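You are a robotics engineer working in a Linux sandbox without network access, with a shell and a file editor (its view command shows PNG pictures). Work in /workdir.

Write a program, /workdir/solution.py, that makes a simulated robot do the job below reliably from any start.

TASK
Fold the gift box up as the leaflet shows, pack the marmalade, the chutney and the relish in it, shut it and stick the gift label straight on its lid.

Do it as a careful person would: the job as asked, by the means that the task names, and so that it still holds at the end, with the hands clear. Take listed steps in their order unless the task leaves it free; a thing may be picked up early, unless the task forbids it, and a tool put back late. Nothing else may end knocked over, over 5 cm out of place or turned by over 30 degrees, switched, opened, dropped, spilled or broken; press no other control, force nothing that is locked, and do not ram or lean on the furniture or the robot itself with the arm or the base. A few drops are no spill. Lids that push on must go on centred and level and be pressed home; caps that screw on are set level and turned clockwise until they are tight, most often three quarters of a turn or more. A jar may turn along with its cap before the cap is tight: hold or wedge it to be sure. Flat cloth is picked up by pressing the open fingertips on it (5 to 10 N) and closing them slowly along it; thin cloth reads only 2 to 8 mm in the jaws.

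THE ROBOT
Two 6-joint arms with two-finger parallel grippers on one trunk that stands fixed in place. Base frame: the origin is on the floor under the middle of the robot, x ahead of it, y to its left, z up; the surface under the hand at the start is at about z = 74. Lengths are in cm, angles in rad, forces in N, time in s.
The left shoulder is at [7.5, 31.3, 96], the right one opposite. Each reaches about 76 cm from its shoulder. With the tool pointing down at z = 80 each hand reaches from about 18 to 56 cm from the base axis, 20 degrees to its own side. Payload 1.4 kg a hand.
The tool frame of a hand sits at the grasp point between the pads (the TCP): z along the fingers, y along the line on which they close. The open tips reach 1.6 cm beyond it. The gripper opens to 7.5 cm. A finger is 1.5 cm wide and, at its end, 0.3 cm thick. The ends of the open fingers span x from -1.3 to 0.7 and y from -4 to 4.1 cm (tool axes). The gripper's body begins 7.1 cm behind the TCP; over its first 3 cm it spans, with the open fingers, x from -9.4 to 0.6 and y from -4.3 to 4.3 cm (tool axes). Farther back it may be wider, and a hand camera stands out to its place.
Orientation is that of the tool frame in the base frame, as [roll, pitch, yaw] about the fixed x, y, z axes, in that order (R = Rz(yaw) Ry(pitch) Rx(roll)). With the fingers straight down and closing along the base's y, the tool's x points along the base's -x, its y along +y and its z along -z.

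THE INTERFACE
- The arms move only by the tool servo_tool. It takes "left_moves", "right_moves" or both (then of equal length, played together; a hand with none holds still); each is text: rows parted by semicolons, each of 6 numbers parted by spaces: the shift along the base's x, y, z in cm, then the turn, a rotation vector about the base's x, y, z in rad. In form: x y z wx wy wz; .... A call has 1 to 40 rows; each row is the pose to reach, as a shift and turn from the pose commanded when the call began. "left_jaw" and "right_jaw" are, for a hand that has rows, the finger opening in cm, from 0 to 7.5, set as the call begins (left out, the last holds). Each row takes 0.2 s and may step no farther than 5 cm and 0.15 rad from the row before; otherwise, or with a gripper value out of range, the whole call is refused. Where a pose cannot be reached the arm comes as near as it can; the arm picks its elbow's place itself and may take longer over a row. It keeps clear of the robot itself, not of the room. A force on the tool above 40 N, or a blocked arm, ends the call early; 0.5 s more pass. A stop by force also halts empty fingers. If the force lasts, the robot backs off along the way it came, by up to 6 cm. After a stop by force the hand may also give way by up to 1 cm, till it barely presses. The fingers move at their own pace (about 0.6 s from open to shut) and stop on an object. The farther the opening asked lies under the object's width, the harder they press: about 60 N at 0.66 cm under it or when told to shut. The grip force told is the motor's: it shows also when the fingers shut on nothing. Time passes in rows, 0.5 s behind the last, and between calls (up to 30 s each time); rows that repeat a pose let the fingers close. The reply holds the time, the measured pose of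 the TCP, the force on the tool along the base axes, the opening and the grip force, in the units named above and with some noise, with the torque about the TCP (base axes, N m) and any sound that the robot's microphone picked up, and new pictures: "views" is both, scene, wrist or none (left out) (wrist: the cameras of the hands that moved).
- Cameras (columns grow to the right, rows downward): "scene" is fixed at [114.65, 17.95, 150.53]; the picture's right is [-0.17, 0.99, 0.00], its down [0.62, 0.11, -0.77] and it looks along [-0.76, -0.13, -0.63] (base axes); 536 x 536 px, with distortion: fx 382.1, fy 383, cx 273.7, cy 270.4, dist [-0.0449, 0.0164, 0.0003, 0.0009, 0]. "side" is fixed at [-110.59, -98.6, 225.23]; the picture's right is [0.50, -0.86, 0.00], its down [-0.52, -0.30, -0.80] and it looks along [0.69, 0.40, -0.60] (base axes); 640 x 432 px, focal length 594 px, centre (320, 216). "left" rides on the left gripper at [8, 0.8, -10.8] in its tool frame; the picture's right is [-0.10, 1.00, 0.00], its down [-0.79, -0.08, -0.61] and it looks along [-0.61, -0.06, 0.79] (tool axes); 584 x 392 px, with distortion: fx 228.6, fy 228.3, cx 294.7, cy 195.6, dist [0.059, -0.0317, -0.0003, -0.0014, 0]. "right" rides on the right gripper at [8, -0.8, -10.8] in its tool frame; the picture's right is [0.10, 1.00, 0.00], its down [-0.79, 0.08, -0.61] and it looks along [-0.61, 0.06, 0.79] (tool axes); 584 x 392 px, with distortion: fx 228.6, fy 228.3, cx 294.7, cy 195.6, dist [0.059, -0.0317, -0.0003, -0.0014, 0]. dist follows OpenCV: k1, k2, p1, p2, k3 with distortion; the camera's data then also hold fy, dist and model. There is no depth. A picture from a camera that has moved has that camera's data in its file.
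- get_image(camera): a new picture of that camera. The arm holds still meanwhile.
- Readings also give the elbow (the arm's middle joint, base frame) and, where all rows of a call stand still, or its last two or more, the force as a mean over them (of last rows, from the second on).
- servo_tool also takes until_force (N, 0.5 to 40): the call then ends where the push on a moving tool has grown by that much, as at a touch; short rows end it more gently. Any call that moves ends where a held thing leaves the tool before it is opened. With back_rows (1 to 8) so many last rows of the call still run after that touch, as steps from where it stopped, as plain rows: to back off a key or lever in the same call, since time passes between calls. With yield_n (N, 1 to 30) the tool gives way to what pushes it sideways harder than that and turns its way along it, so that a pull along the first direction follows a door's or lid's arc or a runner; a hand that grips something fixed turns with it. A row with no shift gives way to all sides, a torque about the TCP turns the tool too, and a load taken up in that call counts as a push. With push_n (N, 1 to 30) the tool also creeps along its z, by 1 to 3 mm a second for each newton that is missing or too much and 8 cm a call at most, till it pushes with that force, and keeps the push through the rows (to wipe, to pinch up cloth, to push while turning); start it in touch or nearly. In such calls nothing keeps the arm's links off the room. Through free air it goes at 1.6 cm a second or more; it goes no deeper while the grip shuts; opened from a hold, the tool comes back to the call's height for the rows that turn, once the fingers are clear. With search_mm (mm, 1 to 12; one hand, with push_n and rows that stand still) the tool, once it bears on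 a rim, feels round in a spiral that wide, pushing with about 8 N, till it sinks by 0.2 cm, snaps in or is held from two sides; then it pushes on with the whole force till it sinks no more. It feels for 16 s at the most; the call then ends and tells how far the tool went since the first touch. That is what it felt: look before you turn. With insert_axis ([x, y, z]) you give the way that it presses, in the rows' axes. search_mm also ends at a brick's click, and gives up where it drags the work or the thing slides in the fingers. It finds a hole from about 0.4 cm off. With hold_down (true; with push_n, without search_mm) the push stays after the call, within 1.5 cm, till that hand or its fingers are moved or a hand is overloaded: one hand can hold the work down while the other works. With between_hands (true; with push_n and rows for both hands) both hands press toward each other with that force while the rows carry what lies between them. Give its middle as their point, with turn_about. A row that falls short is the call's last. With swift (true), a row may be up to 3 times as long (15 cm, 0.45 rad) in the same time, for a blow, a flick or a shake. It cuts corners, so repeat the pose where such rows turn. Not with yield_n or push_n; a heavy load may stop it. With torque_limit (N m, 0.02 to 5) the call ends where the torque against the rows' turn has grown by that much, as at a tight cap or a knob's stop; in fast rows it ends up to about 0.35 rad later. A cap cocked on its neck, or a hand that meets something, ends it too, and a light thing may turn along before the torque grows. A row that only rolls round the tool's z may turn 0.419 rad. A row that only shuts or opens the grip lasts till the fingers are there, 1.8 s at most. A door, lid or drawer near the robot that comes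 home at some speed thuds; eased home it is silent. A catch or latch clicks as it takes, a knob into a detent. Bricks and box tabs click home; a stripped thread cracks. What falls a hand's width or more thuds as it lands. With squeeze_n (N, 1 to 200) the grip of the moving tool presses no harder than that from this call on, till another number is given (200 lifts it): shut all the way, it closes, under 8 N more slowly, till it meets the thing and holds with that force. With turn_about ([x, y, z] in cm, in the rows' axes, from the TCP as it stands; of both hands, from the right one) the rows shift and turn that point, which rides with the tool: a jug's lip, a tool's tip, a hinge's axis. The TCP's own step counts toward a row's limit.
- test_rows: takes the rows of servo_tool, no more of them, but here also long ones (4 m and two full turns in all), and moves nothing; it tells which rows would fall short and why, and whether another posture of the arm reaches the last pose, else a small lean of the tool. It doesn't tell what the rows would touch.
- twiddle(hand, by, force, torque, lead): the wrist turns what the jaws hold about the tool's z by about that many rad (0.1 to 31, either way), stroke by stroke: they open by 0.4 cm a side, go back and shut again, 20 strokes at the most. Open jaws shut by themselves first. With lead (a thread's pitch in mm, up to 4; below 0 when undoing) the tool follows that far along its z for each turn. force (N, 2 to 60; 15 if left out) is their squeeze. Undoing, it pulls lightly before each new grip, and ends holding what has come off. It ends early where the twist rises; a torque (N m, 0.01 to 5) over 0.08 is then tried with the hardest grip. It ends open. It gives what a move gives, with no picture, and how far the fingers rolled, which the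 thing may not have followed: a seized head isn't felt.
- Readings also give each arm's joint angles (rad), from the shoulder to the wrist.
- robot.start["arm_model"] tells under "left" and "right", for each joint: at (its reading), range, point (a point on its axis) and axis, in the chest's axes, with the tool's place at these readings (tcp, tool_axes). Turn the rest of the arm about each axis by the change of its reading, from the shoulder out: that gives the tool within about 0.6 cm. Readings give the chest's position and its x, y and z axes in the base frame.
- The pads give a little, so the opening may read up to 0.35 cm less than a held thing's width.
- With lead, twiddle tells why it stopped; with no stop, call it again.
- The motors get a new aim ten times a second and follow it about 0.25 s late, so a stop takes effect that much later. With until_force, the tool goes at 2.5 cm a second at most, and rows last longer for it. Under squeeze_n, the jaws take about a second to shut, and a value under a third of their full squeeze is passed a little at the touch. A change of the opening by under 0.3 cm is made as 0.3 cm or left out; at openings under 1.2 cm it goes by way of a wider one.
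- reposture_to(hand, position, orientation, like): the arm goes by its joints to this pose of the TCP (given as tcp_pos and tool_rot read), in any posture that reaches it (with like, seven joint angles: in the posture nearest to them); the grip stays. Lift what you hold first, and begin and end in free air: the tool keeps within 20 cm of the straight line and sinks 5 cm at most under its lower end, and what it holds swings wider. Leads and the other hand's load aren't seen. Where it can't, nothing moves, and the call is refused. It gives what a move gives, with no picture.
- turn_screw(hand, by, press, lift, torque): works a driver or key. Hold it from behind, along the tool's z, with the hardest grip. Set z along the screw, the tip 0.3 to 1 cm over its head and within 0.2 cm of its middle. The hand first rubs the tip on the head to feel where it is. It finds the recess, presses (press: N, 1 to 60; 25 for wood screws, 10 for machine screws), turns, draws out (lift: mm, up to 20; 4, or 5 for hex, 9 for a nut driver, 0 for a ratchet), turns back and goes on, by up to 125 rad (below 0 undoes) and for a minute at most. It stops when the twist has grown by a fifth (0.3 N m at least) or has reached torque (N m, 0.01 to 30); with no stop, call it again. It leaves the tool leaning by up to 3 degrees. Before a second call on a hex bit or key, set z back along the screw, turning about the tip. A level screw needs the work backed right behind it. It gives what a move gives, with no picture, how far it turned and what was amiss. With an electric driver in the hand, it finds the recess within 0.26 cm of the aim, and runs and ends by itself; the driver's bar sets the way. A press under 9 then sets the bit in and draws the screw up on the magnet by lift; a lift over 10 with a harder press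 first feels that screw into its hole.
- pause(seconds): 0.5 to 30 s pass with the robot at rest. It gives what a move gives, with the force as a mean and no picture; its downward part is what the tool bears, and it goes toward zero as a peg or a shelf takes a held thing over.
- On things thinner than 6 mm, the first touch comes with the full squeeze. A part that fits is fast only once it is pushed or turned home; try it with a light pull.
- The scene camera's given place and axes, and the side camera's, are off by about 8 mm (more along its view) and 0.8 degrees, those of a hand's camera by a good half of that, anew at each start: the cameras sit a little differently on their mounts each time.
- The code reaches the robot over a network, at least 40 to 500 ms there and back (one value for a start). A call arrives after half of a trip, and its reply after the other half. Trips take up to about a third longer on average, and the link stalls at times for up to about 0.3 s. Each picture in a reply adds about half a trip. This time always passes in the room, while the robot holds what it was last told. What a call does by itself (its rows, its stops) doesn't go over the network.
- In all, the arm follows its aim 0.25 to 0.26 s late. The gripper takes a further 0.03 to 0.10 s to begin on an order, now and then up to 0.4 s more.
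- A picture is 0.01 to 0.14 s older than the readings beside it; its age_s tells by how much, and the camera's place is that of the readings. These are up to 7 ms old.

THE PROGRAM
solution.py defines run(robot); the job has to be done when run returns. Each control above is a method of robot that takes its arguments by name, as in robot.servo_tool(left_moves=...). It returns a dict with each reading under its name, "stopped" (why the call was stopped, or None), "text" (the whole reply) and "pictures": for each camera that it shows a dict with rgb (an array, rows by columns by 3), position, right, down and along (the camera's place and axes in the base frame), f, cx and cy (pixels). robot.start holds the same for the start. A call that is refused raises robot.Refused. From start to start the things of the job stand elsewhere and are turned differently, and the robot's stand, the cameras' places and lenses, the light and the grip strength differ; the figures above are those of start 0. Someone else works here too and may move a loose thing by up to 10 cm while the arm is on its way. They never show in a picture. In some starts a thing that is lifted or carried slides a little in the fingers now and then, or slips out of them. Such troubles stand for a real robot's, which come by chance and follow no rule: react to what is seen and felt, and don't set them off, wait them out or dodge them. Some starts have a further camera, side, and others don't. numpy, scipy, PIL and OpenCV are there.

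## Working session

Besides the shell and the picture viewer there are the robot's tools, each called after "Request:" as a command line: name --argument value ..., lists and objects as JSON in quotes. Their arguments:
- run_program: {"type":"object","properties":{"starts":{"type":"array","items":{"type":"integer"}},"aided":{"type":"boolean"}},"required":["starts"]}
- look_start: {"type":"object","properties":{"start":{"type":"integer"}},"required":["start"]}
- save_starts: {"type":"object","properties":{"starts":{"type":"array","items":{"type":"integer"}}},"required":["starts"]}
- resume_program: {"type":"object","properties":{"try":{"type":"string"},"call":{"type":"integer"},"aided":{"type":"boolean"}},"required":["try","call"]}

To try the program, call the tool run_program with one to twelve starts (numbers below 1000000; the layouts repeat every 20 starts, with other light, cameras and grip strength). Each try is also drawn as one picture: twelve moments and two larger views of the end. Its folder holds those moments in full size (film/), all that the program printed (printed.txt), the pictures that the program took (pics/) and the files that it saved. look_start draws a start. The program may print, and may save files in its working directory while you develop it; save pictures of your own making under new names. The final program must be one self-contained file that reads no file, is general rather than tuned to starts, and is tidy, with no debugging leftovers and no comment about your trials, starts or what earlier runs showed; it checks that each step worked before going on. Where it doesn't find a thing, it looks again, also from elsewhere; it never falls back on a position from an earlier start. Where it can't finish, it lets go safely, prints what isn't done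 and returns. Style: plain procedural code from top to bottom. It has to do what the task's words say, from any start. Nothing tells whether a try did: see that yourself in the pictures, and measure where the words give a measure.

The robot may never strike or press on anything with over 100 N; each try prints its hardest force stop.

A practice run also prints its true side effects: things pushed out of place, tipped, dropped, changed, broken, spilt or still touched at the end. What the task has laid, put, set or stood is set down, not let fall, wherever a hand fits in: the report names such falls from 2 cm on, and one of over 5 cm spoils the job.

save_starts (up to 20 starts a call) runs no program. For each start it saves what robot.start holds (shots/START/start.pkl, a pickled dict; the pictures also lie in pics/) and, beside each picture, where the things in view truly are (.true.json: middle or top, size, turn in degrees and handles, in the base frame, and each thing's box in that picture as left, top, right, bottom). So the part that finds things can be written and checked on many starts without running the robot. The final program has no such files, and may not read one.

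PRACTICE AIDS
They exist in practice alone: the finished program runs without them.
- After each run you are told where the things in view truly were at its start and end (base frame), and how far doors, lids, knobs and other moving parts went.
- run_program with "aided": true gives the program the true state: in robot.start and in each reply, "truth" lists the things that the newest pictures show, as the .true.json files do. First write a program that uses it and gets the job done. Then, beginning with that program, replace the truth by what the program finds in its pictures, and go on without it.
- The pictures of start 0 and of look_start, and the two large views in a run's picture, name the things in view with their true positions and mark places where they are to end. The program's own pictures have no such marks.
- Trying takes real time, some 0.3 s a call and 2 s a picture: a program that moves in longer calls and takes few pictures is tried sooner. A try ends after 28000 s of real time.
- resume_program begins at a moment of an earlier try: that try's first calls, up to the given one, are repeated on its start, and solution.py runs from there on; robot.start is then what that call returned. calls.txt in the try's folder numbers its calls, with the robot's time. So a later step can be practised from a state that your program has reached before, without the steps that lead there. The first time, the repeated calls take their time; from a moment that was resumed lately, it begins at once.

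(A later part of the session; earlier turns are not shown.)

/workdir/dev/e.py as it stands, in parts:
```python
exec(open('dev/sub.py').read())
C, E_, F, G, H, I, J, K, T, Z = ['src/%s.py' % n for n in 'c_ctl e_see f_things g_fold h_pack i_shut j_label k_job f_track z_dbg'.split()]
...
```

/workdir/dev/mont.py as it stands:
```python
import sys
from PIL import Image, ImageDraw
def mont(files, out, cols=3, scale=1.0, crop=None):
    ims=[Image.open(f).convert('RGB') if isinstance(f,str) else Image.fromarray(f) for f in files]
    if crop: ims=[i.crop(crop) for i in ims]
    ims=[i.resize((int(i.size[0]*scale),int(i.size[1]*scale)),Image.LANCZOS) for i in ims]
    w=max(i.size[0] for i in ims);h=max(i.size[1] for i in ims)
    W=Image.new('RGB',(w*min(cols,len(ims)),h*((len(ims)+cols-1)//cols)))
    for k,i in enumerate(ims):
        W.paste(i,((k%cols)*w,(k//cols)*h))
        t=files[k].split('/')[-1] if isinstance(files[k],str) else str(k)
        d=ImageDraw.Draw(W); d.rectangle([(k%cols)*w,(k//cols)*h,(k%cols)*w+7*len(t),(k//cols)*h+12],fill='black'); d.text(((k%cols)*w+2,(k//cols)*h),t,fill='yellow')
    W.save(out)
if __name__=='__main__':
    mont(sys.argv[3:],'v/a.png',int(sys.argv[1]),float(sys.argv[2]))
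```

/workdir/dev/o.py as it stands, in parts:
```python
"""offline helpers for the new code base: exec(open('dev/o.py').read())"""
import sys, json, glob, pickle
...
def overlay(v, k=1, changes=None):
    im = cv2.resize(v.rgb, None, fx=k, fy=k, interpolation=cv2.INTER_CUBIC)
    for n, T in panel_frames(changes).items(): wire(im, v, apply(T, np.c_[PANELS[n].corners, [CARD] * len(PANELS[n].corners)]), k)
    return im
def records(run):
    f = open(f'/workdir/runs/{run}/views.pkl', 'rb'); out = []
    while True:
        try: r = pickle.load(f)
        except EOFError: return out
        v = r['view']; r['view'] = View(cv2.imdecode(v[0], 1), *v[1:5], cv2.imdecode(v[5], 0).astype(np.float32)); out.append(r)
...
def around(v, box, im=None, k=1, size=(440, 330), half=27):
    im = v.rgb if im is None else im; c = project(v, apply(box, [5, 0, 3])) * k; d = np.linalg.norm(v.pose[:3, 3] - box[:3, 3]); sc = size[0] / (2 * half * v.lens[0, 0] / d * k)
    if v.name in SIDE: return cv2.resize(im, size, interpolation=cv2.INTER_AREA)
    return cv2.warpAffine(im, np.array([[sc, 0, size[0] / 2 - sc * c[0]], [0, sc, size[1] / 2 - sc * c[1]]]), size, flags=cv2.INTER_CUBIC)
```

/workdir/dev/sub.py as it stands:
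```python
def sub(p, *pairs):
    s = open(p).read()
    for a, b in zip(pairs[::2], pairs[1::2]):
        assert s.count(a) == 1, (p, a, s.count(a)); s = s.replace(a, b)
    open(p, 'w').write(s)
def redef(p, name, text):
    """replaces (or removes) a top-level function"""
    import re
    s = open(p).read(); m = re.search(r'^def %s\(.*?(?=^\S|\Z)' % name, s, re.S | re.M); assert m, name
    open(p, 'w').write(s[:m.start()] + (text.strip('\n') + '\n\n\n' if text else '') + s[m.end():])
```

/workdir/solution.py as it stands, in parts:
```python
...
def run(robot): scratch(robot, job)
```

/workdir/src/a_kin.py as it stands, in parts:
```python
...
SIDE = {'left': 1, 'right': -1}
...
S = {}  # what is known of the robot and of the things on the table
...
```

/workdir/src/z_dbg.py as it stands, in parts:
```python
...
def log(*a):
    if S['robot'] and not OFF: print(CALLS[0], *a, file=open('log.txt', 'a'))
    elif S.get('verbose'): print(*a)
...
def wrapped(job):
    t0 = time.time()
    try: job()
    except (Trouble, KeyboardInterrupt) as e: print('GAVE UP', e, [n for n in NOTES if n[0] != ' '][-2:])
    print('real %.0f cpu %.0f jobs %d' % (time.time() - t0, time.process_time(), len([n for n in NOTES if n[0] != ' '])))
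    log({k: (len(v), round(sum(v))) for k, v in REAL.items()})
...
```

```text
truly, at the end (base frame, cm): gift box middle [24.7, 3.7, 74.2], turned -110.0 degrees; marmalade middle [47.4, 36.8, 76.7], turned 74.0 degrees; gift box inside top [25.1, 3.5, 74.3], turned -110.0 degrees; chutney middle [39.3, 37.9, 76.7], turned 83.0 degrees; relish middle [31.2, 38.9, 76.7], turned 92.0 degrees; gift label middle [45.4, -35.0, 81.5], turned -40.0 degrees; gift box left front ear middle [20.6, 17.9, 74.2], turned to 0.0 degrees (shut 90.0, open 0.0); gift box left outer wall middle [29.2, 16.0, 74.2], turned to 0.0 degrees (shut 90.0, open 0.0); gift box left wall top middle [30.4, 19.3, 74.2], turned to -0.3 degrees (shut 90.0, open 0.0); gift box left inner wall middle [31.6, 22.6, 74.9], turned to 13.9 degrees (shut 90.0, open 0.0); gift box front wall middle [16.4, 6.7, 74.2], turned to 0.0 degrees (shut 90.0, open 0.0); gift box left back ear middle [37.0, 12.0, 74.2], turned to 0.0 degrees (shut 90.0, open 0.0); gift box right wall top middle [19.0, -12.0, 74.2], turned to 0.0 degrees (shut 90.0, open 0.0); gift box right inner wall middle [17.8, -15.3, 74.2], turned to 0.0 degrees (shut 90.0, open 0.0); gift box back wall middle [33.1, 0.6, 74.2], turned to -0.0 degrees (shut 90.0, open 0.0); gift box right back ear middle [28.9, -10.6, 74.2], turned to 0.0 degrees (shut 90.0, open 0.0)
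truly, parts that move: gift box right inner wall turns from 90 (shut) to 0 (open) degrees: 0 at the start, 0 to 0 on the way, 0 at the end; gift box right lid wing turns from 90 (shut) to 0 (open) degrees: 0 at the start, 0 to 0 on the way, 0 at the end; gift box right back ear turns from 90 (shut) to 0 (open) degrees: 0 at the start, 0 to 0 on the way, 0 at the end; gift box right wall top turns from 90 (shut) to 0 (open) degrees: -0 at the start, -0 to -0 on the way, 0 at the end; gift box right outer wall turns from 90 (shut) to 0 (open) degrees: -0 at the start, -0 to -0 on the way, -0 at the end; gift box left inner wall turns from 90 (shut) to 0 (open) degrees: 0 at the start, 0 to 38.3 on the way, 13.9 at the end; gift box lid turns from 90 (shut) to 0 (open) degrees: -0 at the start, -0 to -0 on the way, 0 at the end; gift box tuck flap turns from 90 (shut) to 0 (open) degrees: -0 at the start, -0 to -0 on the way, -0 at the end
cal 1.14 n=12
Traceback (most recent call last):
  File "solution.py", line 2204, in run
    def run(robot): scratch(robot, job)
                    ~~~~~~~^^^^^^^^^^^^
  File "solution.py", line 2198, in scratch
    wrapped(job)
    ~~~~~~~^^^^^
  File "solution.py", line 2191, in wrapped
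    try: job()
         ~~~^^
  File "solution.py", line 2203, in job
    main()
    ~~~~^^
  File "solution.py", line 2089, in main
    step()
    ~~~~^^
  File "solution.py", line 2054, in fold_box
    work(jobs)
    ~~~~^^^^^^
  File "solution.py", line 2011, in work
    key, action = next_action(jobs)
                  ~~~~~~~~~~~^^^^^^
  File "solution.py", line 2002, in next_action
    if action := find_place(jobs):
                 ~~~~~~~~~~^^^^^^
  File "solution.py", line 1990, in find_place
    if rehearse(0, partial(relocate, hand, target)):
       ~~~~~~~~^^^^^^^^^^^^^^^^^^^^^^^^^^^^^^^^^^^^
  File "solution.py", line 1943, in rehearse
    action()
    ~~~~~~^^
  File "solution.py", line 1968, in relocate
    slide_box(target)
    ~~~~~~~~~^^^^^^^^
  File "solution.py", line 1274, in slide_box
    spots = [(x, s * y) for x in (-3.5, 0, 3.5) for y in ((7, 12, 15) if S['folds'][hand + ' outer'] < 5 else (6.5,))] + [(9, s * 12), (18, s * 12)] * (S['folds']['back'] + S['folds']['lid'] < 6)
                                                                                                                         ~~~~~~~~~~~~~~~~~~~~~~~~~~~~^~~~~~~~~~~~~~~~~~~~~~~~~~~~~~~~~~~~~~~~~~~~~~
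TypeError: can't multiply sequence by non-int of type 'numpy.bool'

start 13: the program crashed; ended at 618 s after 242 calls; force stops 0; side effects: none; picture: runs/101_start13/film.png
truly, at the start (base frame, cm): gift box middle [34.3, -11.3, 74.1], turned -110.0 degrees; marmalade middle [59.9, 27.4, 76.7], turned 163.0 degrees; gift box inside top [34.7, -11.4, 74.3], turned -110.0 degrees; chutney middle [58.7, 19.2, 76.7], turned 172.0 degrees; relish middle [57.6, 11.1, 76.7], turned -179.0 degrees; gift label middle [36.0, -45.7, 81.5], turned -113.0 degrees; gift box front wall middle [26.0, -8.2, 74.1], turned to 0.0 degrees (shut 90.0, open 0.0); gift box right outer wall middle [29.7, -23.5, 74.1], turned to -0.0 degrees (shut 90.0, open 0.0); gift box right front ear middle [21.9, -19.5, 74.1], turned to -0.0 degrees (shut 90.0, open 0.0); gift box back wall middle [42.7, -14.4, 74.1], turned to -0.0 degrees (shut 90.0, open 0.0); gift box right wall top middle [28.5, -26.9, 74.1], turned to 0.0 degrees (shut 90.0, open 0.0); gift box right back ear middle [38.3, -25.6, 74.1], turned to 0.0 degrees (shut 90.0, open 0.0); gift box left front ear middle [30.2, 3.0, 74.1], turned to -0.0 degrees (shut 90.0, open 0.0); gift box left outer wall middle [38.8, 1.0, 74.1], turned to -0.0 degrees (shut 90.0, open 0.0); gift box right inner wall middle [27.3, -30.2, 74.1], turned to 0.0 degrees (shut 90.0, open 0.0); gift box left back ear middle [46.7, -3.1, 74.1], turned to 0.0 degrees (shut 90.0, open 0.0)
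truly, at the end (base frame, cm): gift box middle [33.6, -11.7, 74.2], turned -113.0 degrees; marmalade middle [59.9, 27.4, 76.7], turned 163.0 degrees; gift box inside top [34.0, -11.8, 74.3], turned -113.0 degrees; chutney middle [58.7, 19.2, 76.7], turned 172.0 degrees; relish middle [57.6, 11.1, 76.7], turned -179.0 degrees; gift label middle [37.1, -44.0, 81.5], turned -112.0 degrees; gift box right lid wing middle [41.4, -27.0, 83.6], turned to -0.5 degrees (shut 90.0, open 0.0); gift box right back ear middle [35.2, -22.9, 78.1], turned to 84.6 degrees (shut 90.0, open 0.0); gift box right inner wall middle [25.8, -30.2, 74.9], turned to 12.3 degrees (shut 90.0, open 0.0); gift box right wall top middle [27.1, -27.1, 74.2], turned to 0.7 degrees (shut 90.0, open 0.0); gift box right outer wall middle [28.5, -23.7, 74.2], turned to 0.1 degrees (shut 90.0, open 0.0); gift box lid middle [45.6, -16.7, 83.6], turned to 5.4 degrees (shut 90.0, open 0.0); gift box right front ear middle [22.5, -20.0, 77.0], turned to -1.3 degrees (shut 90.0, open 0.0); gift box tuck flap middle [50.5, -18.8, 90.0], turned to -11.7 degrees (shut 90.0, open 0.0); label feeder middle [39.7, -47.3, 77.7], turned -113.0 degrees; gift box left front ear middle [33.1, -0.9, 78.0], turned to 84.0 degrees (shut 90.0, open 0.0)
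truly, parts that move: gift box front wall turns from 90 (shut) to 0 (open) degrees: 0 at the start, 0 to 134.9 on the way, 67.7 at the end; gift box right outer wall turns from 90 (shut) to 0 (open) degrees: -0 at the start, -0.1 to 0.3 on the way, 0.1 at the end; gift box right front ear turns from 90 (shut) to 0 (open) degrees: -0 at the start, -1.4 to -0 on the way, -1.3 at the end; gift box back wall turns from 90 (shut) to 0 (open) degrees: -0 at the start, -0 to 61.1 on the way, 49.4 at the end; gift box right wall top turns from 90 (shut) to 0 (open) degrees: 0 at the start, 0 to 6.2 on the way, 0.7 at the end; gift box right back ear turns from 90 (shut) to 0 (open) degrees: 0 at the start, -1.4 to 157.3 on the way, 84.6 at the end; gift box left front ear turns from 90 (shut) to 0 (open) degrees: -0 at the start, -1.4 to 156.3 on the way, 84 at the end; gift box left outer wall turns from 90 (shut) to 0 (open) degrees: -0 at the start, -0 to 0.4 on the way, -0 at the end
cal 1.21 n=12
Traceback (most recent call last):
  File "solution.py", line 2204, in run
    def run(robot): scratch(robot, job)
                    ~~~~~~~^^^^^^^^^^^^
  File "solution.py", line 2198, in scratch
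    wrapped(job)
    ~~~~~~~^^^^^
  File "solution.py", line 2191, in wrapped
    try: job()
         ~~~^^
  File "solution.py", line 2203, in job
    main()
    ~~~~^^
  File "solution.py", line 2089, in main
    step()
    ~~~~^^
  File "solution.py", line 2056, in fold_box
    work(jobs)
    ~~~~^^^^^^
  File "solution.py", line 2011, in work
    key, action = next_action(jobs)
                  ~~~~~~~~~~~^^^^^^
  File "solution.py", line 2002, in next_action
    if action := find_place(jobs):
                 ~~~~~~~~~~^^^^^^
  File "solution.py", line 1990, in find_place
    if rehearse(0, partial(relocate, hand, target)):
       ~~~~~~~~^^^^^^^^^^^^^^^^^^^^^^^^^^^^^^^^^^^^
  File "solution.py", line 1943, in rehearse
    action()
    ~~~~~~^^
  File "solution.py", line 1968, in relocate
    slide_box(target)
    ~~~~~~~~~^^^^^^^^
  File "solution.py", line 1274, in slide_box
    spots = [(x, s * y) for x in (-3.5, 0, 3.5) for y in ((7, 12, 15) if S['folds'][hand + ' outer'] < 5 else (6.5,))] + [(9, s * 12), (18, s * 12)] * (S['folds']['back'] + S['folds']['lid'] < 6)
                                                                                                                         ~~~~~~~~~~~~~~~~~~~~~~~~~~~~^~~~~~~~~~~~~~~~~~~~~~~~~~~~~~~~~~~~~~~~~~~~~~
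TypeError: can't multiply sequence by non-int of type 'numpy.bool'

start 15: the program crashed; ended at 87 s after 50 calls; force stops 0; side effects: none; picture: runs/101_start15/film.png
truly, at the start (base frame, cm): gift box middle [27.1, -14.3, 74.1], turned -84.0 degrees; marmalade middle [51.4, 4.2, 76.7], turned -50.0 degrees; gift box inside top [27.5, -14.3, 74.3], turned -84.0 degrees; chutney middle [56.8, 10.4, 76.7], turned -41.0 degrees; relish middle [62.2, 16.6, 76.7], turned -32.0 degrees; gift label middle [24.3, -63.2, 81.5], turned -93.0 degrees; gift box right back ear middle [37.1, -25.2, 74.1], turned to 0.0 degrees (shut 90.0, open 0.0); gift box right outer wall middle [28.5, -27.3, 74.1], turned to -0.0 degrees (shut 90.0, open 0.0); gift box right wall top middle [28.9, -30.9, 74.1], turned to 0.0 degrees (shut 90.0, open 0.0); gift box back wall middle [35.9, -13.3, 74.1], turned to -0.0 degrees (shut 90.0, open 0.0); gift box right inner wall middle [29.3, -34.4, 74.1], turned to 0.0 degrees (shut 90.0, open 0.0); gift box right lid wing middle [45.8, -23.4, 74.1], turned to 0.0 degrees (shut 90.0, open 0.0); gift box right front ear middle [19.7, -27.2, 74.1], turned to -0.0 degrees (shut 90.0, open 0.0); gift box lid middle [44.6, -12.3, 74.1], turned to -0.0 degrees (shut 90.0, open 0.0); gift box front wall middle [18.2, -15.3, 74.1], turned to 0.0 degrees (shut 90.0, open 0.0); gift box left back ear middle [34.4, -1.4, 74.1], turned to 0.0 degrees (shut 90.0, open 0.0)
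truly, at the end (base frame, cm): gift box middle [27.1, -14.0, 74.2], turned -84.0 degrees; marmalade middle [51.4, 4.2, 76.7], turned -50.0 degrees; gift box inside top [27.5, -14.0, 74.3], turned -84.0 degrees; chutney middle [56.8, 10.4, 76.7], turned -41.0 degrees; relish middle [62.2, 16.6, 76.7], turned -32.0 degrees; gift label middle [24.3, -63.2, 81.5], turned -93.0 degrees; gift box right inner wall middle [29.3, -34.0, 74.8], turned to 10.5 degrees (shut 90.0, open 0.0); gift box right wall top middle [28.9, -30.6, 74.2], turned to 0.5 degrees (shut 90.0, open 0.0); gift box right front ear middle [19.7, -26.9, 74.2], turned to 0.0 degrees (shut 90.0, open 0.0); gift box right outer wall middle [28.5, -27.0, 74.2], turned to -0.0 degrees (shut 90.0, open 0.0); gift box left outer wall middle [25.7, -1.0, 74.2], turned to 0.0 degrees (shut 90.0, open 0.0); gift box left wall top middle [25.3, 2.6, 74.2], turned to 0.0 degrees (shut 90.0, open 0.0); gift box left inner wall middle [25.0, 6.1, 74.2], turned to 0.0 degrees (shut 90.0, open 0.0); gift box left back ear middle [34.6, -1.1, 74.2], turned to 0.0 degrees (shut 90.0, open 0.0); gift box right back ear middle [37.1, -25.0, 74.2], turned to 0.0 degrees (shut 90.0, open 0.0); gift box left front ear middle [17.1, -3.0, 74.2], turned to 0.0 degrees (shut 90.0, open 0.0)
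truly, parts that move: gift box right back ear turns from 90 (shut) to 0 (open) degrees: 0 at the start, 0 to 0 on the way, 0 at the end; gift box right outer wall turns from 90 (shut) to 0 (open) degrees: -0 at the start, -0.1 to -0 on the way, -0 at the end; gift box right wall top turns from 90 (shut) to 0 (open) degrees: 0 at the start, 0 to 8.1 on the way, 0.5 at the end; gift box back wall turns from 90 (shut) to 0 (open) degrees: -0 at the start, -0 to -0 on the way, -0 at the end; gift box right inner wall turns from 90 (shut) to 0 (open) degrees: 0 at the start, 0 to 33.3 on the way, 10.5 at the end; gift box right lid wing turns from 90 (shut) to 0 (open) degrees: 0 at the start, 0 to 0 on the way, 0 at the end; gift box right front ear turns from 90 (shut) to 0 (open) degrees: -0 at the start, -0 to -0 on the way, 0 at the end; gift box lid turns from 90 (shut) to 0 (open) degrees: -0 at the start, -0 to -0 on the way, 0 at the end
cal 0.91 n=12
Traceback (most recent call last):
  File "solution.py", line 2204, in run
    def run(robot): scratch(robot, job)
                    ~~~~~~~^^^^^^^^^^^^
  File "solution.py", line 2198, in scratch
    wrapped(job)
    ~~~~~~~^^^^^
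  File "solution.py", line 2191, in wrapped
    try: job()
         ~~~^^
  File "solution.py", line 2203, in job
    main()
    ~~~~^^
  File "solution.py", line 2089, in main
    step()
    ~~~~^^
  File "solution.py", line 2054, in fold_box
    work(jobs)
    ~~~~^^^^^^
  File "solution.py", line 2011, in work
    key, action = next_action(jobs)
                  ~~~~~~~~~~~^^^^^^
  File "solution.py", line 2002, in next_action
    if action := find_place(jobs):
                 ~~~~~~~~~~^^^^^^
  File "solution.py", line 1990, in find_place
    if rehearse(0, partial(relocate, hand, target)):
       ~~~~~~~~^^^^^^^^^^^^^^^^^^^^^^^^^^^^^^^^^^^^
  File "solution.py", line 1943, in rehearse
    action()
    ~~~~~~^^
  File "solution.py", line 1968, in relocate
    slide_box(target)
    ~~~~~~~~~^^^^^^^^
  File "solution.py", line 1274, in slide_box
    spots = [(x, s * y) for x in (-3.5, 0, 3.5) for y in ((7, 12, 15) if S['folds'][hand + ' outer'] < 5 else (6.5,))] + [(9, s * 12), (18, s * 12)] * (S['folds']['back'] + S['folds']['lid'] < 6)
                                                                                                                         ~~~~~~~~~~~~~~~~~~~~~~~~~~~~^~~~~~~~~~~~~~~~~~~~~~~~~~~~~~~~~~~~~~~~~~~~~~
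TypeError: can't multiply sequence by non-int of type 'numpy.bool'
```

```bash
cd /workdir; grep -n "\] \* (\|\] \* [a-z]" src/*.py | cut -c1-220; python3 - <<'E'
exec(open('dev/sub.py').read())
sub('src/g_fold.py', "(18, s * 12)] * (S['folds']", "(18, s * 12)] * bool(S['folds']")
sub('src/z_dbg.py', """    print('real %.0f""", """    except Exception as e:
        import traceback; traceback.print_exc(file=open('log.txt', 'a')); print('CRASH', repr(e)[:100], traceback.extract_tb(e.__traceback__)[-1][1:3])
    print('real %.0f""")
E
for i in 9 0 1 5 6 7 8 10 11 12 13 15; do echo $i $(stat -c %y runs/101_start$i/log.txt | cut -c12-19); done | tr '\n' ' '; echo; ./lg 101 6 150; ./lg 101 10 150
```

```text
src/a_kin.py:147:            torques[j] += 0.0981 * mass * (arm[0] * axis[1] - arm[1] * axis[0])
src/c_ctl.py:82:    return as_read(hand, np.clip(q + arm['way'] * drag + arm['bias'], Q_LOW + 0.005, Q_HIGH - 0.005))
src/c_ctl.py:109:            rows = {hand: rows.get(hand, [S[hand]['aim']] * max(map(len, rows.values()))) for hand in SIDE}
src/c_ctl.py:143:    send({hand: rows + rows[-1:] * rest for hand, rows in aims.items()}, **options)
src/c_ctl.py:155:    send({hand: [S[hand]['aim']] * rows}, **{hand + '_jaw': float(np.clip(jaw, 0, 7.5))}, **options)
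src/c_ctl.py:236:    miss = np.clip(arm['want'] - motor_angles(hand), -0.8 * DEG, 0.8 * DEG) * (arm['way'] * moved > 2 * DEG)
src/d_cam.py:23:            size = picture['f'] * radius / depth * np.array([np.linalg.norm([x, y, depth]) / depth, 1]) + 2
src/e_see.py:88:    line = uv[:, None] + s[None, :, None] * n[:, None]
src/e_see.py:98:    found = uv + (s[best] + 0.5 * (6.8 - frac.sum(1)))[:, None] * n
src/f_track.py:46:    facing = own[..., 2] * np.sign(((eye - points - own[..., 3]) * own[..., 2]).sum(2, keepdims=True))
src/f_track.py:81:            plain = (sample(cues, pixels)[..., 1:] * ways[..., [0, 0, 1]] * ways[..., [0, 1, 1]]).sum(2)
src/f_track.py:114:    red = np.clip(sample(hues(view)[1], pixels[:, None] + steps[:, None] * ways[:, None]), 0.1, 0.55)
src/f_track.py:157:            state = seek_folds(coarse, seek_pose(coarse, state, [0.6] * bool(moved), 2), guess)
src/g_fold.py:38:    costs = tightness(spare).max(0) + tightness(spare).mean(0) + costs + 0.1 * S['retry'] * np.random.default_rng(S['retry']).random(len(plans))
src/g_fold.py:76:        spots = [(x, s * y) for x in (-3.5, 0, 3.5) for y in ((7, 12, 15) if S['folds'][hand + ' outer'] < 5 else (6.5,))] + [(9, s * 12), (18, s * 12)] * (S['folds']['back'] + S['folds']['lid'] < 6)
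src/g_fold.py:106:    jaw, tilt = min(7.5, span + 1.1), 37 - S['folds'][name] * ('inner' in name)
src/g_fold.py:394:    take_up(hand, 'tuck', SIDE[hand] * np.array([0, 3, 5.5]), [folds for folds in course if folds['back'] < 150 or box_room(S['box'][None], folds) > 0.3], ON_FLAP)
src/i_shut.py:38:    return [(-SIDE[hand] * place, SIDE[hand] * lean, flip) for place in (6.2, 7.2) for lean in range(-56, 57, 8) for flip in (1, -1)]
src/k_job.py:57:    for caution, count in [(0.8, 20), (0.1, 60)] * bool(len(places)):
9 08:50:00 0 08:46:43 1 08:46:22 5 09:00:14 6 08:51:07 7 09:07:12 8 08:52:39 10 09:04:05 11 08:52:14 12 08:46:09 13 09:02:34 15 08:46:43 
33 box 41 -3 1 (0.1 0.1 -0) 
33 ## 49s pinch_up l li
33 pinch the left inner l 0.30 (-1.0 20.3 0.4 z-0-1-9 x-9-0+0)
37 glance 0.71
38 toe [-0.79 1.07 -0.22]
41 gaps 7.16 6.36 foot -1.53
50 ## > q0.68 42 -4 1 (0.1 -0.7 0) 
50 ## 79s pinch_up r ri
50 pinch the right inner r 0.28 (-1.0 -20.3 0.4 z+0+1-9 x-9+0+0)
54 glance 0.68
55 toe [0.24 -1.04 -0.07]
58 gaps 7.04 5.73 foot -0.47
67 ## > q0.69 42 -4 1 (0.1 0.1 0) ri=0(13)
67 ## 106s pinch_up r ri
67 pinch the right inner r 0.34 (0.6 -20.3 0.5 z+2+1-9 x-9+0-2)
71 glance 0.68
72 toe [0.51 -0.13 -0.13]
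75 gaps 6.94 6.39 foot -0.26
84 ## > q0.69 42 -3 1 (0.0 0.1 -0) 
84 ## 134s pinch_up l front
84 pinch the front l 0.40 (-9.1 5.5 0.6 z+1-4-8 x+0+8-4)
88 glance 0.68
89 toe [-1.36 -6.31 -0.11]
92 gaps 7.06 5.71 foot -1.83
101 ## > q0.69 43 -4 0 (1.1 -0.3 -1) front=-0(13)
101 ## 165s pinch_up l front
101 pinch the front l 0.40 (-9.1 5.5 0.6 z+1-4-8 x+0+8-4)
105 glance 0.67
106 toe [-0.17 -6.2 -0.23]
109 gaps 6.78 5.80 foot -0.52
118 ## > q0.69 43 -4 -0 (0.6 -0.1 -1) front=-0(13)
118 ## 196s pinch_up l front
118 pinch the front l 0.41 (-9.1 5.5 0.7 z+1-4-8 x+0+8-4)
122 glance 0.67
123 toe [-0.45 -6.25 -0.25]
126 gaps 7.06 5.71 foot -0.84
135 ## > q0.69 44 -4 -1 (0.4 -0.0 -1) front=-0(13)
135 ## 226s pinch_up l front
135 pinch the front l 0.41 (-9.1 5.5 0.7 z+1-4-8 x+0+8-4)
139 glance 0.67
140 toe [0.32 -6.14 -0.25]
143 gaps 6.72 5.90 foot 0.22
152 ## > q0.67 44 -4 -1 (-0.2 0.0 0) front=-0(13)
152 ## 256s pinch_up l front
152 {'reposture_to': (18, 19), 'servo_tool': (71, 380), 'left': (18, 19), 'right': (15, 15), 'scene': (15, 15), 'side': (15, 13)}
33 box 35 4 18 (0.1 -0.1 0) 
33 ## 54s pinch_up l li
33 pinch the left inner l 0.33 (0.4 20.3 0.4 z-1-1-9 x-9+0+1)
37 glance 0.51
38 toe [-0.94 -1.4 -0.07]
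41 gaps 7.06 5.80 foot -1.74
50 ## > q0.59 35 3 18 (0.1 -1.0 0) 
50 ## 86s pinch_up r ri
50 pinch the right inner r 0.31 (-0.0 -20.3 0.4 z+0+1-9 x-9+0+0)
54 glance 0.54
55 toe [0.42 0.06 -0.16]
58 gaps 6.71 5.96 foot -0.21
67 ## > q0.59 35 3 18 (-0.0 0.1 -0) 
67 ## 116s pinch_up l front
67 pinch the front l 0.30 (-9.1 -3.0 0.4 z+1+0-9 x+0+9+0)
72 glance 0.56
73 toe [0.62 2.9 -0.11]
76 gaps 6.55 5.92 foot 0.28
85 ## > q0.61 35 3 19 (0.3 -0.4 1) front=7(13)
85 ## 153s pinch_up l front
85 pinch the front l 0.30 (-9.0 -3.0 0.4 z+1-0-9 x+0+9+0)
90 glance 0.59
91 toe [0.43 2.99 -0.1 ]
94 gaps 6.55 6.04 foot 0.01
103 ## > q0.59 35 3 19 (0.0 -0.0 0) 
103 ## 190s sweep_over l front
103 fold the front l 0.66 (-10.9 -6.0 0.8 z+2+0-9 x+0+9+0)
103 hold r -0.77 (3.4 -7.9 0.4 z-2+4-7 x+3+8+3)
103 ## 190s TROUBLE the hands have no room side by side
110 ## > q0.59 35 3 19 (-0.0 -0.0 -0) 
110 ## 198s pinch_up l front
110 pinch the front l 0.36 (-9.0 -6.6 0.5 z+1-2-9 x+0+9-2)
115 glance 0.60
116 toe [0.5 5.64 -0.1 ]
119 gaps 6.34 5.83 foot 0.17
128 ## > q0.59 35 3 20 (0.0 -0.0 0) 
128 ## 235s sweep_over l front
128 fold the front l 0.64 (-10.6 -2.4 1.1 z+2+2-9 x-0+9+2)
128 hold r 0.52 (3.5 -7.8 0.4 z-2+6-7 x-9-0+2)
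132 glance 0.49
142 at [-2.08 -5.83 2.94] lag [0.3 -0.17 -0.21] rot [-0. -1. 0.] F [-4. 0. 9.] gap 3.52 1.5
143 36 3 19 (0.1 0.1 -0) front=137(21) lfe=-5(0) rfe=-5(0) tilt 0
153 ## > q0.53 36 3 20 (0.2 -0.1 0) 
153 ## 277s pinch_up l tuck
153 pinch the tuck l 0.29 (26.2 5.0 0.5 z-1-4-8 x-1+8-4)
157 glance 0.50
158 toe [0.07 5.81 0.45]
161 gaps 6.48 5.21 foot -0.63
170 ## > q0.53 36 3 20 (0.0 0.0 0) tuck=-0(13)
170 ## 313s pinch_up l tuck
170 pinch the tuck l 0.30 (26.2 5.0 0.5 z-1-4-8 x-0+8-4)
174 glance 0.50
175 toe [0.02 5.92 0.46]
178 gaps 6.45 5.17 foot -0.69
187 ## > q0.54 36 3 20 (-0.1 -0.1 0) lfe=6(0) tuck=-0(13) TRUE lfe=-1
187 ## 349s pinch_up l tuck
187 pinch the tuck l 0.32 (26.2 5.0 0.6 z-1-4-8 x-0+8-4)
191 glance 0.51
192 toe [0.28 5.87 0.36]
195 gaps 6.40 5.25 foot -0.35
204 ## > q0.56 36 3 20 (0.0 0.0 0) tuck=4(13) TRUE lfe=-1
204 ## 385s pinch_up l tuck
204 pinch the tuck l 0.34 (26.2 5.0 0.6 z-1-4-8 x-0+8-4)
208 glance 0.51
209 toe [0.54 5.55 0.42]
212 gaps 6.17 5.35 foot 0.09
221 ## > q0.54 36 3 20 (0.1 0.0 0) TRUE lfe=-1
221 ## 419s raise_back l 
221 raise the tuck l 0.52 (27.3 5.0 0.9 z-1-5-7 x-1+8-5)
221 hold r 0.60 (0.1 -0.9 0.4 z+3+3-8 x-6+7+0)
225 glance 0.56
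230 grip at [23.18 0.06 6.1 ] lag [-0.04 0.31 -0.91] rot [1. 0. 0.] F [-5. 3. 4.] gap 0.2 60.1
230 hold r 0.58 (-1.9 -14.4 0.4 z+3+5-7 x-7+5-0)
236 at [7.43 0.25 23.41] lag [0.2 0.12 -0.75] rot [1. -1. -0.] F [-6. 5. -1.] gap 0.2 60.1
237 35 3 21 (-0.4 0.1 1) lid=9(-0) tuck=-4(18) tilt 1
248 ## > q0.51 36 3 21 (-0.2 0.1 1) lfe=0(6) tuck=-9(-16)
248 ## 484s fold_ears l ('left front ear', 'left back ear')
248 push 1 l 0.36 (-4.7 11.8 3.0 z-0-4-8 x-5-7+3)
248 hold r 0.51 (0.1 -7.9 0.4 z+4+3-7 x-8+4-3)
252 glance 0.48
255 push 0 l 0.46 (7.3 13.1 2.1 z-2-7-6 x-8+4-2)
255 hold r 0.51 (0.1 -7.9 0.4 z+4+3-7 x-8+4-3)
268 ## > q0.54 35 3 22 (0.0 0.1 1) back=52(67) front=64(75)
268 ## 551s fold_ears r ('right front ear', 'right back ear')
268 push 0 r 0.60 (-7.3 -13.2 2.0 z+5+4-6 x-4+8+2)
268 hold l 0.62 (0.0 4.5 0.3 z+0-2-9 x-7+5-1)
272 glance 0.55
275 push -1 r 0.60 (6.0 -12.0 3.6 z+0+8-4 x-7-3-5)
275 hold l 0.66 (-0.0 13.0 0.3 z-0-1-9 x-5-7+1)
281 glance 0.00
281 ## 593s TROUBLE the box has been moved
288 ## > q0.08 41 13 51 (9.3 7.4 29) back=17(52) front=58(64) lbe=72(84) lfe=29(83) li=70(10) lo=66(-0) lt=50(-0) lw=114(0) lid=119(8) rfe=0(82) ri=71
295 ## > q0.09 35 20 49 (5.9 15.9 27) lfe=94(83) li=-60(10) lo=94(-0) lid=93(8) rbe=98(-0) rfe=-0(82) ri=-7(15) rw=-32(0) tuck=-0(-11) TRUE front=76 l
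302 ## > q0.20 44 11 46 (11.4 4.8 25) front=47(64) lfe=10(83) li=48(10) lo=110(-0) lw=-57(0) lid=95(8) rbe=-14(-0) rfe=-0(82) ri=99(15) rt=96(0) rw=14
302 {'reposture_to': (36, 40), 'servo_tool': (144, 962), 'left': (35, 37), 'right': (28, 30), 'scene': (33, 40), 'side': (26, 25)}
```

```bash
cd /workdir && cat > dev/ps.py <<'E'
import re,sys,glob
for f in sorted(glob.glob('/workdir/runs/%s_start*/log.txt'%sys.argv[1])):
    L=open(f).read().split('\n'); 
    for i,l in enumerate(L):
        if 's pinch_up' in l:
            blk=[]
            for m in L[i+1:]:
                blk.append(m)
                if '> q' in m: break
            t=' '.join(blk); t=re.sub(' +',' ',t).replace('[ ','[')
            try: print(f.split('start')[1].split('/')[0], l.split('pinch_up ')[1], re.search(r'z[-+0-9]+',t)[0], re.search(r'toe \[(\S+) \S+ (\S+?) ?\]',t).groups(), re.search(r'gaps (.*?foot \S+)',t)[1], re.search(r'> q\S+ \S+ \S+ \S+ (.*)',t)[1][:45])
            except Exception as e: print('?',t[:80])
E
python3 dev/ps.py 101 | tr -d "',"
```

```text
0 l li z-1-1-9 (-0.13 -0.15) 6.88 5.92 foot -0.83 (-0.1 -0.6 1) 
0 r ri z+0+1-9 (0.45 0.11) 6.85 5.95 foot -0.25 (0.1 0.4 -0) 
1 r ri z+4+1-8 (0.11 0.15) 7.00 5.93 foot -0.70 (-0.0 0.4 -1) 
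10 l li z-1-1-9 (-0.94 -0.07) 7.06 5.80 foot -1.74 (0.1 -1.0 0) 
10 r ri z+0+1-9 (0.42 -0.16) 6.71 5.96 foot -0.21 (-0.0 0.1 -0) 
10 l front z+1+0-9 (0.62 -0.11) 6.55 5.92 foot 0.28 (0.3 -0.4 1) front=7(13)
10 l front z+1-0-9 (0.43 -0.1) 6.55 6.04 foot 0.01 (0.0 -0.0 0) 
10 l front z+1-2-9 (0.5 -0.1) 6.34 5.83 foot 0.17 (0.0 -0.0 0) 
10 l tuck z-1-4-8 (0.07 0.45) 6.48 5.21 foot -0.63 (0.0 0.0 0) tuck=-0(13)
10 l tuck z-1-4-8 (0.02 0.46) 6.45 5.17 foot -0.69 (-0.1 -0.1 0) lfe=6(0) tuck=-0(13) TRUE lfe=-
10 l tuck z-1-4-8 (0.28 0.36) 6.40 5.25 foot -0.35 (0.0 0.0 0) tuck=4(13) TRUE lfe=-1
10 l tuck z-1-4-8 (0.54 0.42) 6.17 5.35 foot 0.09 (0.1 0.0 0) TRUE lfe=-1
11 l li z+0-1-9 (0.41 0.09) 6.98 6.37 foot -0.35 (-0.0 -0.1 -0) 
11 r ri z+2+1-9 (-1.09 -0.16) 6.85 5.47 foot -1.67 (0.3 1.0 0) ri=3(13)
11 r ri z+2+1-9 (-1.19 -0.15) 7.26 5.89 foot -2.01 (0.2 1.3 -0) 
11 l front z+1-3-9 (-0.18 -0.11) 7.10 5.98 foot -0.36 (0.0 -0.1 0) front=-0(13)
11 l front z+1-3-9 (0.53 -0.18) 6.56 6.08 foot 0.33 (0.2 -0.0 -0) front=10(13)
12 l li z-0-1-9 (0.3 -0.16) 6.96 5.92 foot -0.41 (0.0 -0.3 0) 
13 l li z+0-1-9 (-0.24 -0.17) 7.17 5.66 foot -1.22 (0.1 -0.7 0) li=0(13)
13 l li z-0-1-9 (-0.41 -0.14) 7.36 5.73 foot -1.33 (0.1 -0.4 0) li=0(13)
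13 l li z+2-1-9 (0.19 -0.17) 7.04 5.79 foot -0.52 (0.1 -0.7 0) 
13 r ri z-1+1-9 (0.4 0.08) 6.98 6.43 foot -0.36 (0.2 0.4 0) 
13 r front z+1+0-9 (0.49 0.18) 6.69 6.08 foot 0.04 (0.1 -0.1 -0) 
13 r tuck z-1+2-9 (0.13 0.41) 6.50 5.09 foot -0.57 (-0.5 0.1 -1) tuck=9(13)
13 r tuck z-1+3-9 (0.27 0.39) 6.21 5.44 foot -0.43 (-0.2 0.0 -0) tuck=22(18)
15 r ri z-1+1-9 (-0.19 0.12) 7.20 6.40 foot -1.04 (0.1 0.3 -0) 
5 l li z-3-1-9 (-0.26 -0.22) 7.13 6.42 foot -1.27 (0.1 -0.6 0) 
5 r ri z-0+1-9 (0.35 -0.25) 6.80 6.33 foot -0.23 (-0.0 -0.1 0) 
5 l front z+1+0-9 (0.22 -0.17) 7.13 5.97 foot -0.32 (0.1 -0.1 0) front=0(13)
5 l front z+1-0-9 (0.4 -0.15) 7.02 6.44 foot -0.20 (-0.1 -0.0 0) 
5 l tuck z-1-2-9 (0.23 0.) 6.52 5.24 foot -0.46 (-0.2 -0.1 0) tuck=5(13)
5 l tuck z-1-3-9 (0.12 0.04) 6.53 5.15 foot -0.47 (-0.6 -0.2 0) tuck=11(16)
6 l li z-0-1-9 (-0.79 -0.22) 7.16 6.36 foot -1.53 (0.1 -0.7 0) 
6 r ri z+0+1-9 (0.24 -0.07) 7.04 5.73 foot -0.47 (0.1 0.1 0) ri=0(13)
6 r ri z+2+1-9 (0.51 -0.13) 6.94 6.39 foot -0.26 (0.0 0.1 -0) 
6 l front z+1-4-8 (-1.36 -0.11) 7.06 5.71 foot -1.83 (1.1 -0.3 -1) front=-0(13)
6 l front z+1-4-8 (-0.17 -0.23) 6.78 5.80 foot -0.52 (0.6 -0.1 -1) front=-0(13)
6 l front z+1-4-8 (-0.45 -0.25) 7.06 5.71 foot -0.84 (0.4 -0.0 -1) front=-0(13)
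6 l front z+1-4-8 (0.32 -0.25) 6.72 5.90 foot 0.22 (-0.2 0.0 0) front=-0(13)
? 152 {reposture_to: (18 19) servo_tool: (71 380) left: (18 19) right
7 l li z+0-1-9 (-0.55 -0.23) 7.14 6.36 foot -1.37 (0.1 -0.6 0) 
7 r ri z-1+1-9 (0.1 0.01) 7.10 5.91 foot -0.66 (0.2 0.5 0) 
7 r front z+1-0-9 (0.05 -0.14) 7.26 5.88 foot -0.63 (-0.0 0.1 -0) front=5(13)
7 r front z+1+0-9 (0.08 -0.16) 7.12 6.08 foot -0.51 (0.3 0.1 -0) 
7 r tuck z-1+3-9 (0.19 0.37) 6.53 5.19 foot -0.66 (-0.5 0.2 -0) lfe=0(105) tuck=5(13)
7 r tuck z-1+3-9 (0.28 0.37) 6.22 5.40 foot -0.34 (-0.5 0.2 0) 
8 l li z+1-1-9 (-0.58 -0.08) 7.13 6.43 foot -1.26 (0.1 -0.6 0) 
8 r ri z+0+1-9 (0.18 -0.21) 6.88 5.89 foot -0.55 (0.2 0.3 -1) 
8 l front z+1-1-9 (0.48 -0.06) 6.95 5.81 foot 0.18 (0.0 -0.1 0) front=-0(13)
8 l front z+1-2-9 (0.63 -0.09) 6.71 5.87 foot 0.53 (0.6 -0.3 0) front=7(13) lfe=134(-0) TRUE lfe
8 l front z+1-4-8 (0.64 -0.09) 6.46 6.03 foot 0.89 (0.2 0.3 -0) TRUE lfe=0
9 l li z-0-1-9 (-0.66 -0.12) 7.16 6.40 foot -1.50 (0.2 -0.9 0) 
9 r ri z+4+1-8 (0.35 -0.1) 6.84 6.32 foot -0.36 (0.0 0.2 -1) 
9 l front z+1-1-9 (0.71 0.) 6.40 6.12 foot 0.64 (-0.1 -0.1 0) front=9(13)
9 l front z+1+0-9 (0.37 0.03) 6.80 6.02 foot -0.09 (0.2 -0.1 0) 
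```

```bash
cd /workdir && ./lg 101 7 150 | grep -v 'glance 0.[4-9]\| toe \| gaps \| pinch the' | tail -n +10
```

```text
103 ## 183s sweep_over l front
103 fold the front l -0.02 (-11.1 5.5 0.9 z+1-5-7 x-1-8+5)
103 hold r 0.60 (3.5 -0.9 0.4 z+1+4-8 x-9+2+0)
117 at [-2.07 6.09 2.73] lag [0.29 -0.09 -0.01] rot [-1. -0. 1.] F [-9. 2. 7.] gap 3.51 2.3
118 33 -5 -14 (0.0 -0.1 0) front=138(13) lfe=-7(0) rfe=-7(-0) tilt 0
128 ## > q0.60 33 -5 -14 (0.1 0.0 -0) lfe=105(0) TRUE lfe=-1
128 ## 223s pinch_up r tuck
145 ## > q0.59 33 -5 -14 (-0.5 0.2 -0) lfe=0(105) tuck=5(13)
145 ## 255s pinch_up r tuck
162 ## > q0.60 32 -4 -14 (-0.5 0.2 0) 
162 ## 286s raise_back r 
162 raise the tuck r 0.52 (27.3 -5.0 0.9 z-1+5-7 x-1-8-5)
162 hold l 0.49 (0.0 0.9 0.4 z+2-5-7 x-3-7+4)
171 grip at [23.2 -0.17 7.1 ] lag [-0.07 -0.2 -1.87] rot [-1. 0. 0.] F [-6. -4. 5.] gap 0.2 55.0
171 hold l 0.55 (-2.0 14.4 0.4 z+0-4-8 x-8-4+2)
177 at [7.62 -0.16 24.28] lag [0.01 -0.21 -1.62] rot [-2. 1. -0.] F [-4. -5. 2.] gap 0.2 55.2
178 32 -4 -13 (0.1 -0.1 1) lid=4(-0) tuck=0(17) tilt 0
189 ## > q0.48 33 -4 -14 (0.1 0.0 0) lid=0(8) tuck=3(-16)
189 ## 346s fold_ears l ('left front ear', 'left back ear')
189 push 0 l 0.60 (-6.8 13.2 2.3 z+4-4-7 x-1-8+4)
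189 hold r 0.58 (-3.5 -4.4 0.3 z-1+3-8 x-7-6-1)
196 push 0 l 0.50 (7.4 13.1 2.1 z-0-7-6 x-9-1+2)
196 hold r 0.58 (-3.5 -4.4 0.3 z-1+3-8 x-7-6-1)
209 ## > q0.53 33 -4 -14 (0.0 0.1 -0) back=53(65) front=64(74) lbe=77(82)
209 ## 401s fold_ears r ('right back ear',)
209 push 0 r 0.58 (7.8 -13.1 1.7 z-2+7-5 x-9-2-0)
209 hold l 0.64 (0.0 13.0 0.3 z+1-1-9 x-5-8+0)
226 ## > q0.53 34 -4 -7 (1.5 0.6 7) back=59(53) rbe=44(82)
226 ## 439s fold_ears r ('right front ear', 'right back ear')
226 push 1 r 0.43 (-4.6 -13.0 2.6 z+1+6-7 x+1-7-5)
226 hold l 0.62 (0.0 4.5 0.3 z+1-1-9 x-9+1-1)
233 push 0 r 0.60 (5.3 -12.6 3.3 z+4+6-6 x-6+6+2)
233 hold l 0.62 (0.0 4.5 0.3 z+1-1-9 x-9+1-1)
234 !! stopped stopped in row 23 (right hand): the held thing left the tool; the commanded pose is now the measured
248 ## > q0.50 38 -6 -2 (4.2 -1.8 5) back=54(59) front=80(64) rbe=43(82) rfe=0(82) TRUE rfe=-61 lfe=79 tilt 2
248 ## 494s fold_ears r ('right front ear', 'right back ear')
248 push 0 r 0.60 (-6.7 -13.2 2.4 z+4+3-8 x-3+8+1)
248 hold l 0.53 (-3.6 0.9 0.3 z-2-3-8 x-9+2+1)
255 push 0 r 0.60 (5.6 -12.6 3.3 z+3+6-6 x-5+6+3)
255 hold l 0.53 (-3.6 0.9 0.3 z-2-3-8 x-9+2+1)
267 ## > q0.54 38 -6 -2 (-0.0 0.1 -0) back=45(54) lfe=81(85) rfe=-61(82) TRUE tilt 2
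267 ## 538s fold_ears r ('right front ear',)
267 push 0 r 0.60 (-9.7 -10.7 1.8 z+4+1-8 x+0-9-1)
267 hold l 0.61 (0.0 12.9 0.4 z+1-4-8 x-9-3-0)
284 ## > q0.62 38 -6 -2 (-0.1 0.0 0) front=65(78)
284 ## 581s raise_side l 
284 raise its side l 0.54 (-4.3 21.7 2.2 z+6-2-7 x-2-9-0)
284 hold r 0.53 (0.0 -4.4 0.4 z+1+4-8 x-7-4-3)
294 at [-4.62 12.16 10.86] lag [0.07 0.18 0.03] rot [0. -0. 0.] F [2. -3. -1.] gap 5.5 0.1
295 38 -6 -1 (-0.0 -0.1 0) li=22(13) lo=74(-0) lt=4(0) tilt 0
305 ## > q0.57 38 -6 -2 (0.0 -0.0 0) lfe=85(81) li=19(13) lo=46(39)
305 ## 622s close_side l 
305 hold the walls up r 0.57 (5.4 -7.7 7.0 z+1+6-7 x+1+7+6)
305 take the front wall l 1.35 (-7.0 4.5 3.1 z+4-2-8 x+1+9-2)
314 landed at [6.11 -10.39 6.62] lag [0.06 0.28 0.14] rot [0. -1. 1.] F [0. -1. 9.] gap 1.8 0.4
315 drawn at [1.22 -9.84 5.03] lag [0.14 0.35 0.21] rot [0. -2. 1.] F [-2. -3. 17.] gap 1.76 0.0
317 push 0 l 0.85 (5.1 -0.2 15.9 z+6-6-2 x+6+7-0)
326 ## > q0.50 45 -6 -36 (6.4 0.7 -34) front=75(90) lbe=91(76) lfe=81(85) lo=37(46) lid=0(-21) rbe=59(90) rfe=64(82)
326 ## 675s TROUBLE the walls are not upright
335 ## > q0.55 45 -6 -36 (0.6 0.4 -0) back=64(91) front=68(75) lbe=75(91) rbe=68(59)
335 no room: the right hand has no room to hold the walls up
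```

```bash
cd /workdir && cat > dev/sv.py <<'E'
# python3 dev/sv.py run from to [names] : montage of recorded views with the believed box drawn
import sys; sys.path.insert(0, '/workdir')
exec(open('dev/o.py').read())
ims = []
for a in sys.argv[1:]:
    run, lo, hi, *names = a.split(':')
    for r in records(run.replace('_', '_start')):
        v = r['view']
        if int(lo) <= r['call'] <= int(hi) and (not names or v.name[:2] in names[0]):
            S.update(box=r['box'], folds=r['folds']); k = 1 if v.name in SIDE else 3
            im = around(v, r['box'], overlay(v, k) if 'o' in names[1:] else cv2.resize(v.rgb, None, fx=k, fy=k, interpolation=cv2.INTER_CUBIC), k)
            cv2.putText(im, '%s %d %s' % (run, r['call'], v.name), (4, 14), 0, 0.5, (255, 255, 0), 1); ims.append(im)
mont(ims, 'v/a.png', min(len(ims), 3), 1)
E
python3 dev/sv.py 101_10:265:281:scleri; sed -n 268,281p runs/101_start10/calls.txt | cut -c1-150
```

```text
268 552.1 s get_image
269 564.1 s servo_tool
270 564.3 s get_image
271 564.6 s get_image
272 565.0 s get_image
273 567.7 s servo_tool
274 574.9 s servo_tool
275 578.8 s servo_tool
276 582.6 s servo_tool
277 584.1 s servo_tool
278 593.4 s servo_tool
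279 593.6 s get_image
280 594.0 s get_image
281 594.3 s get_image
```

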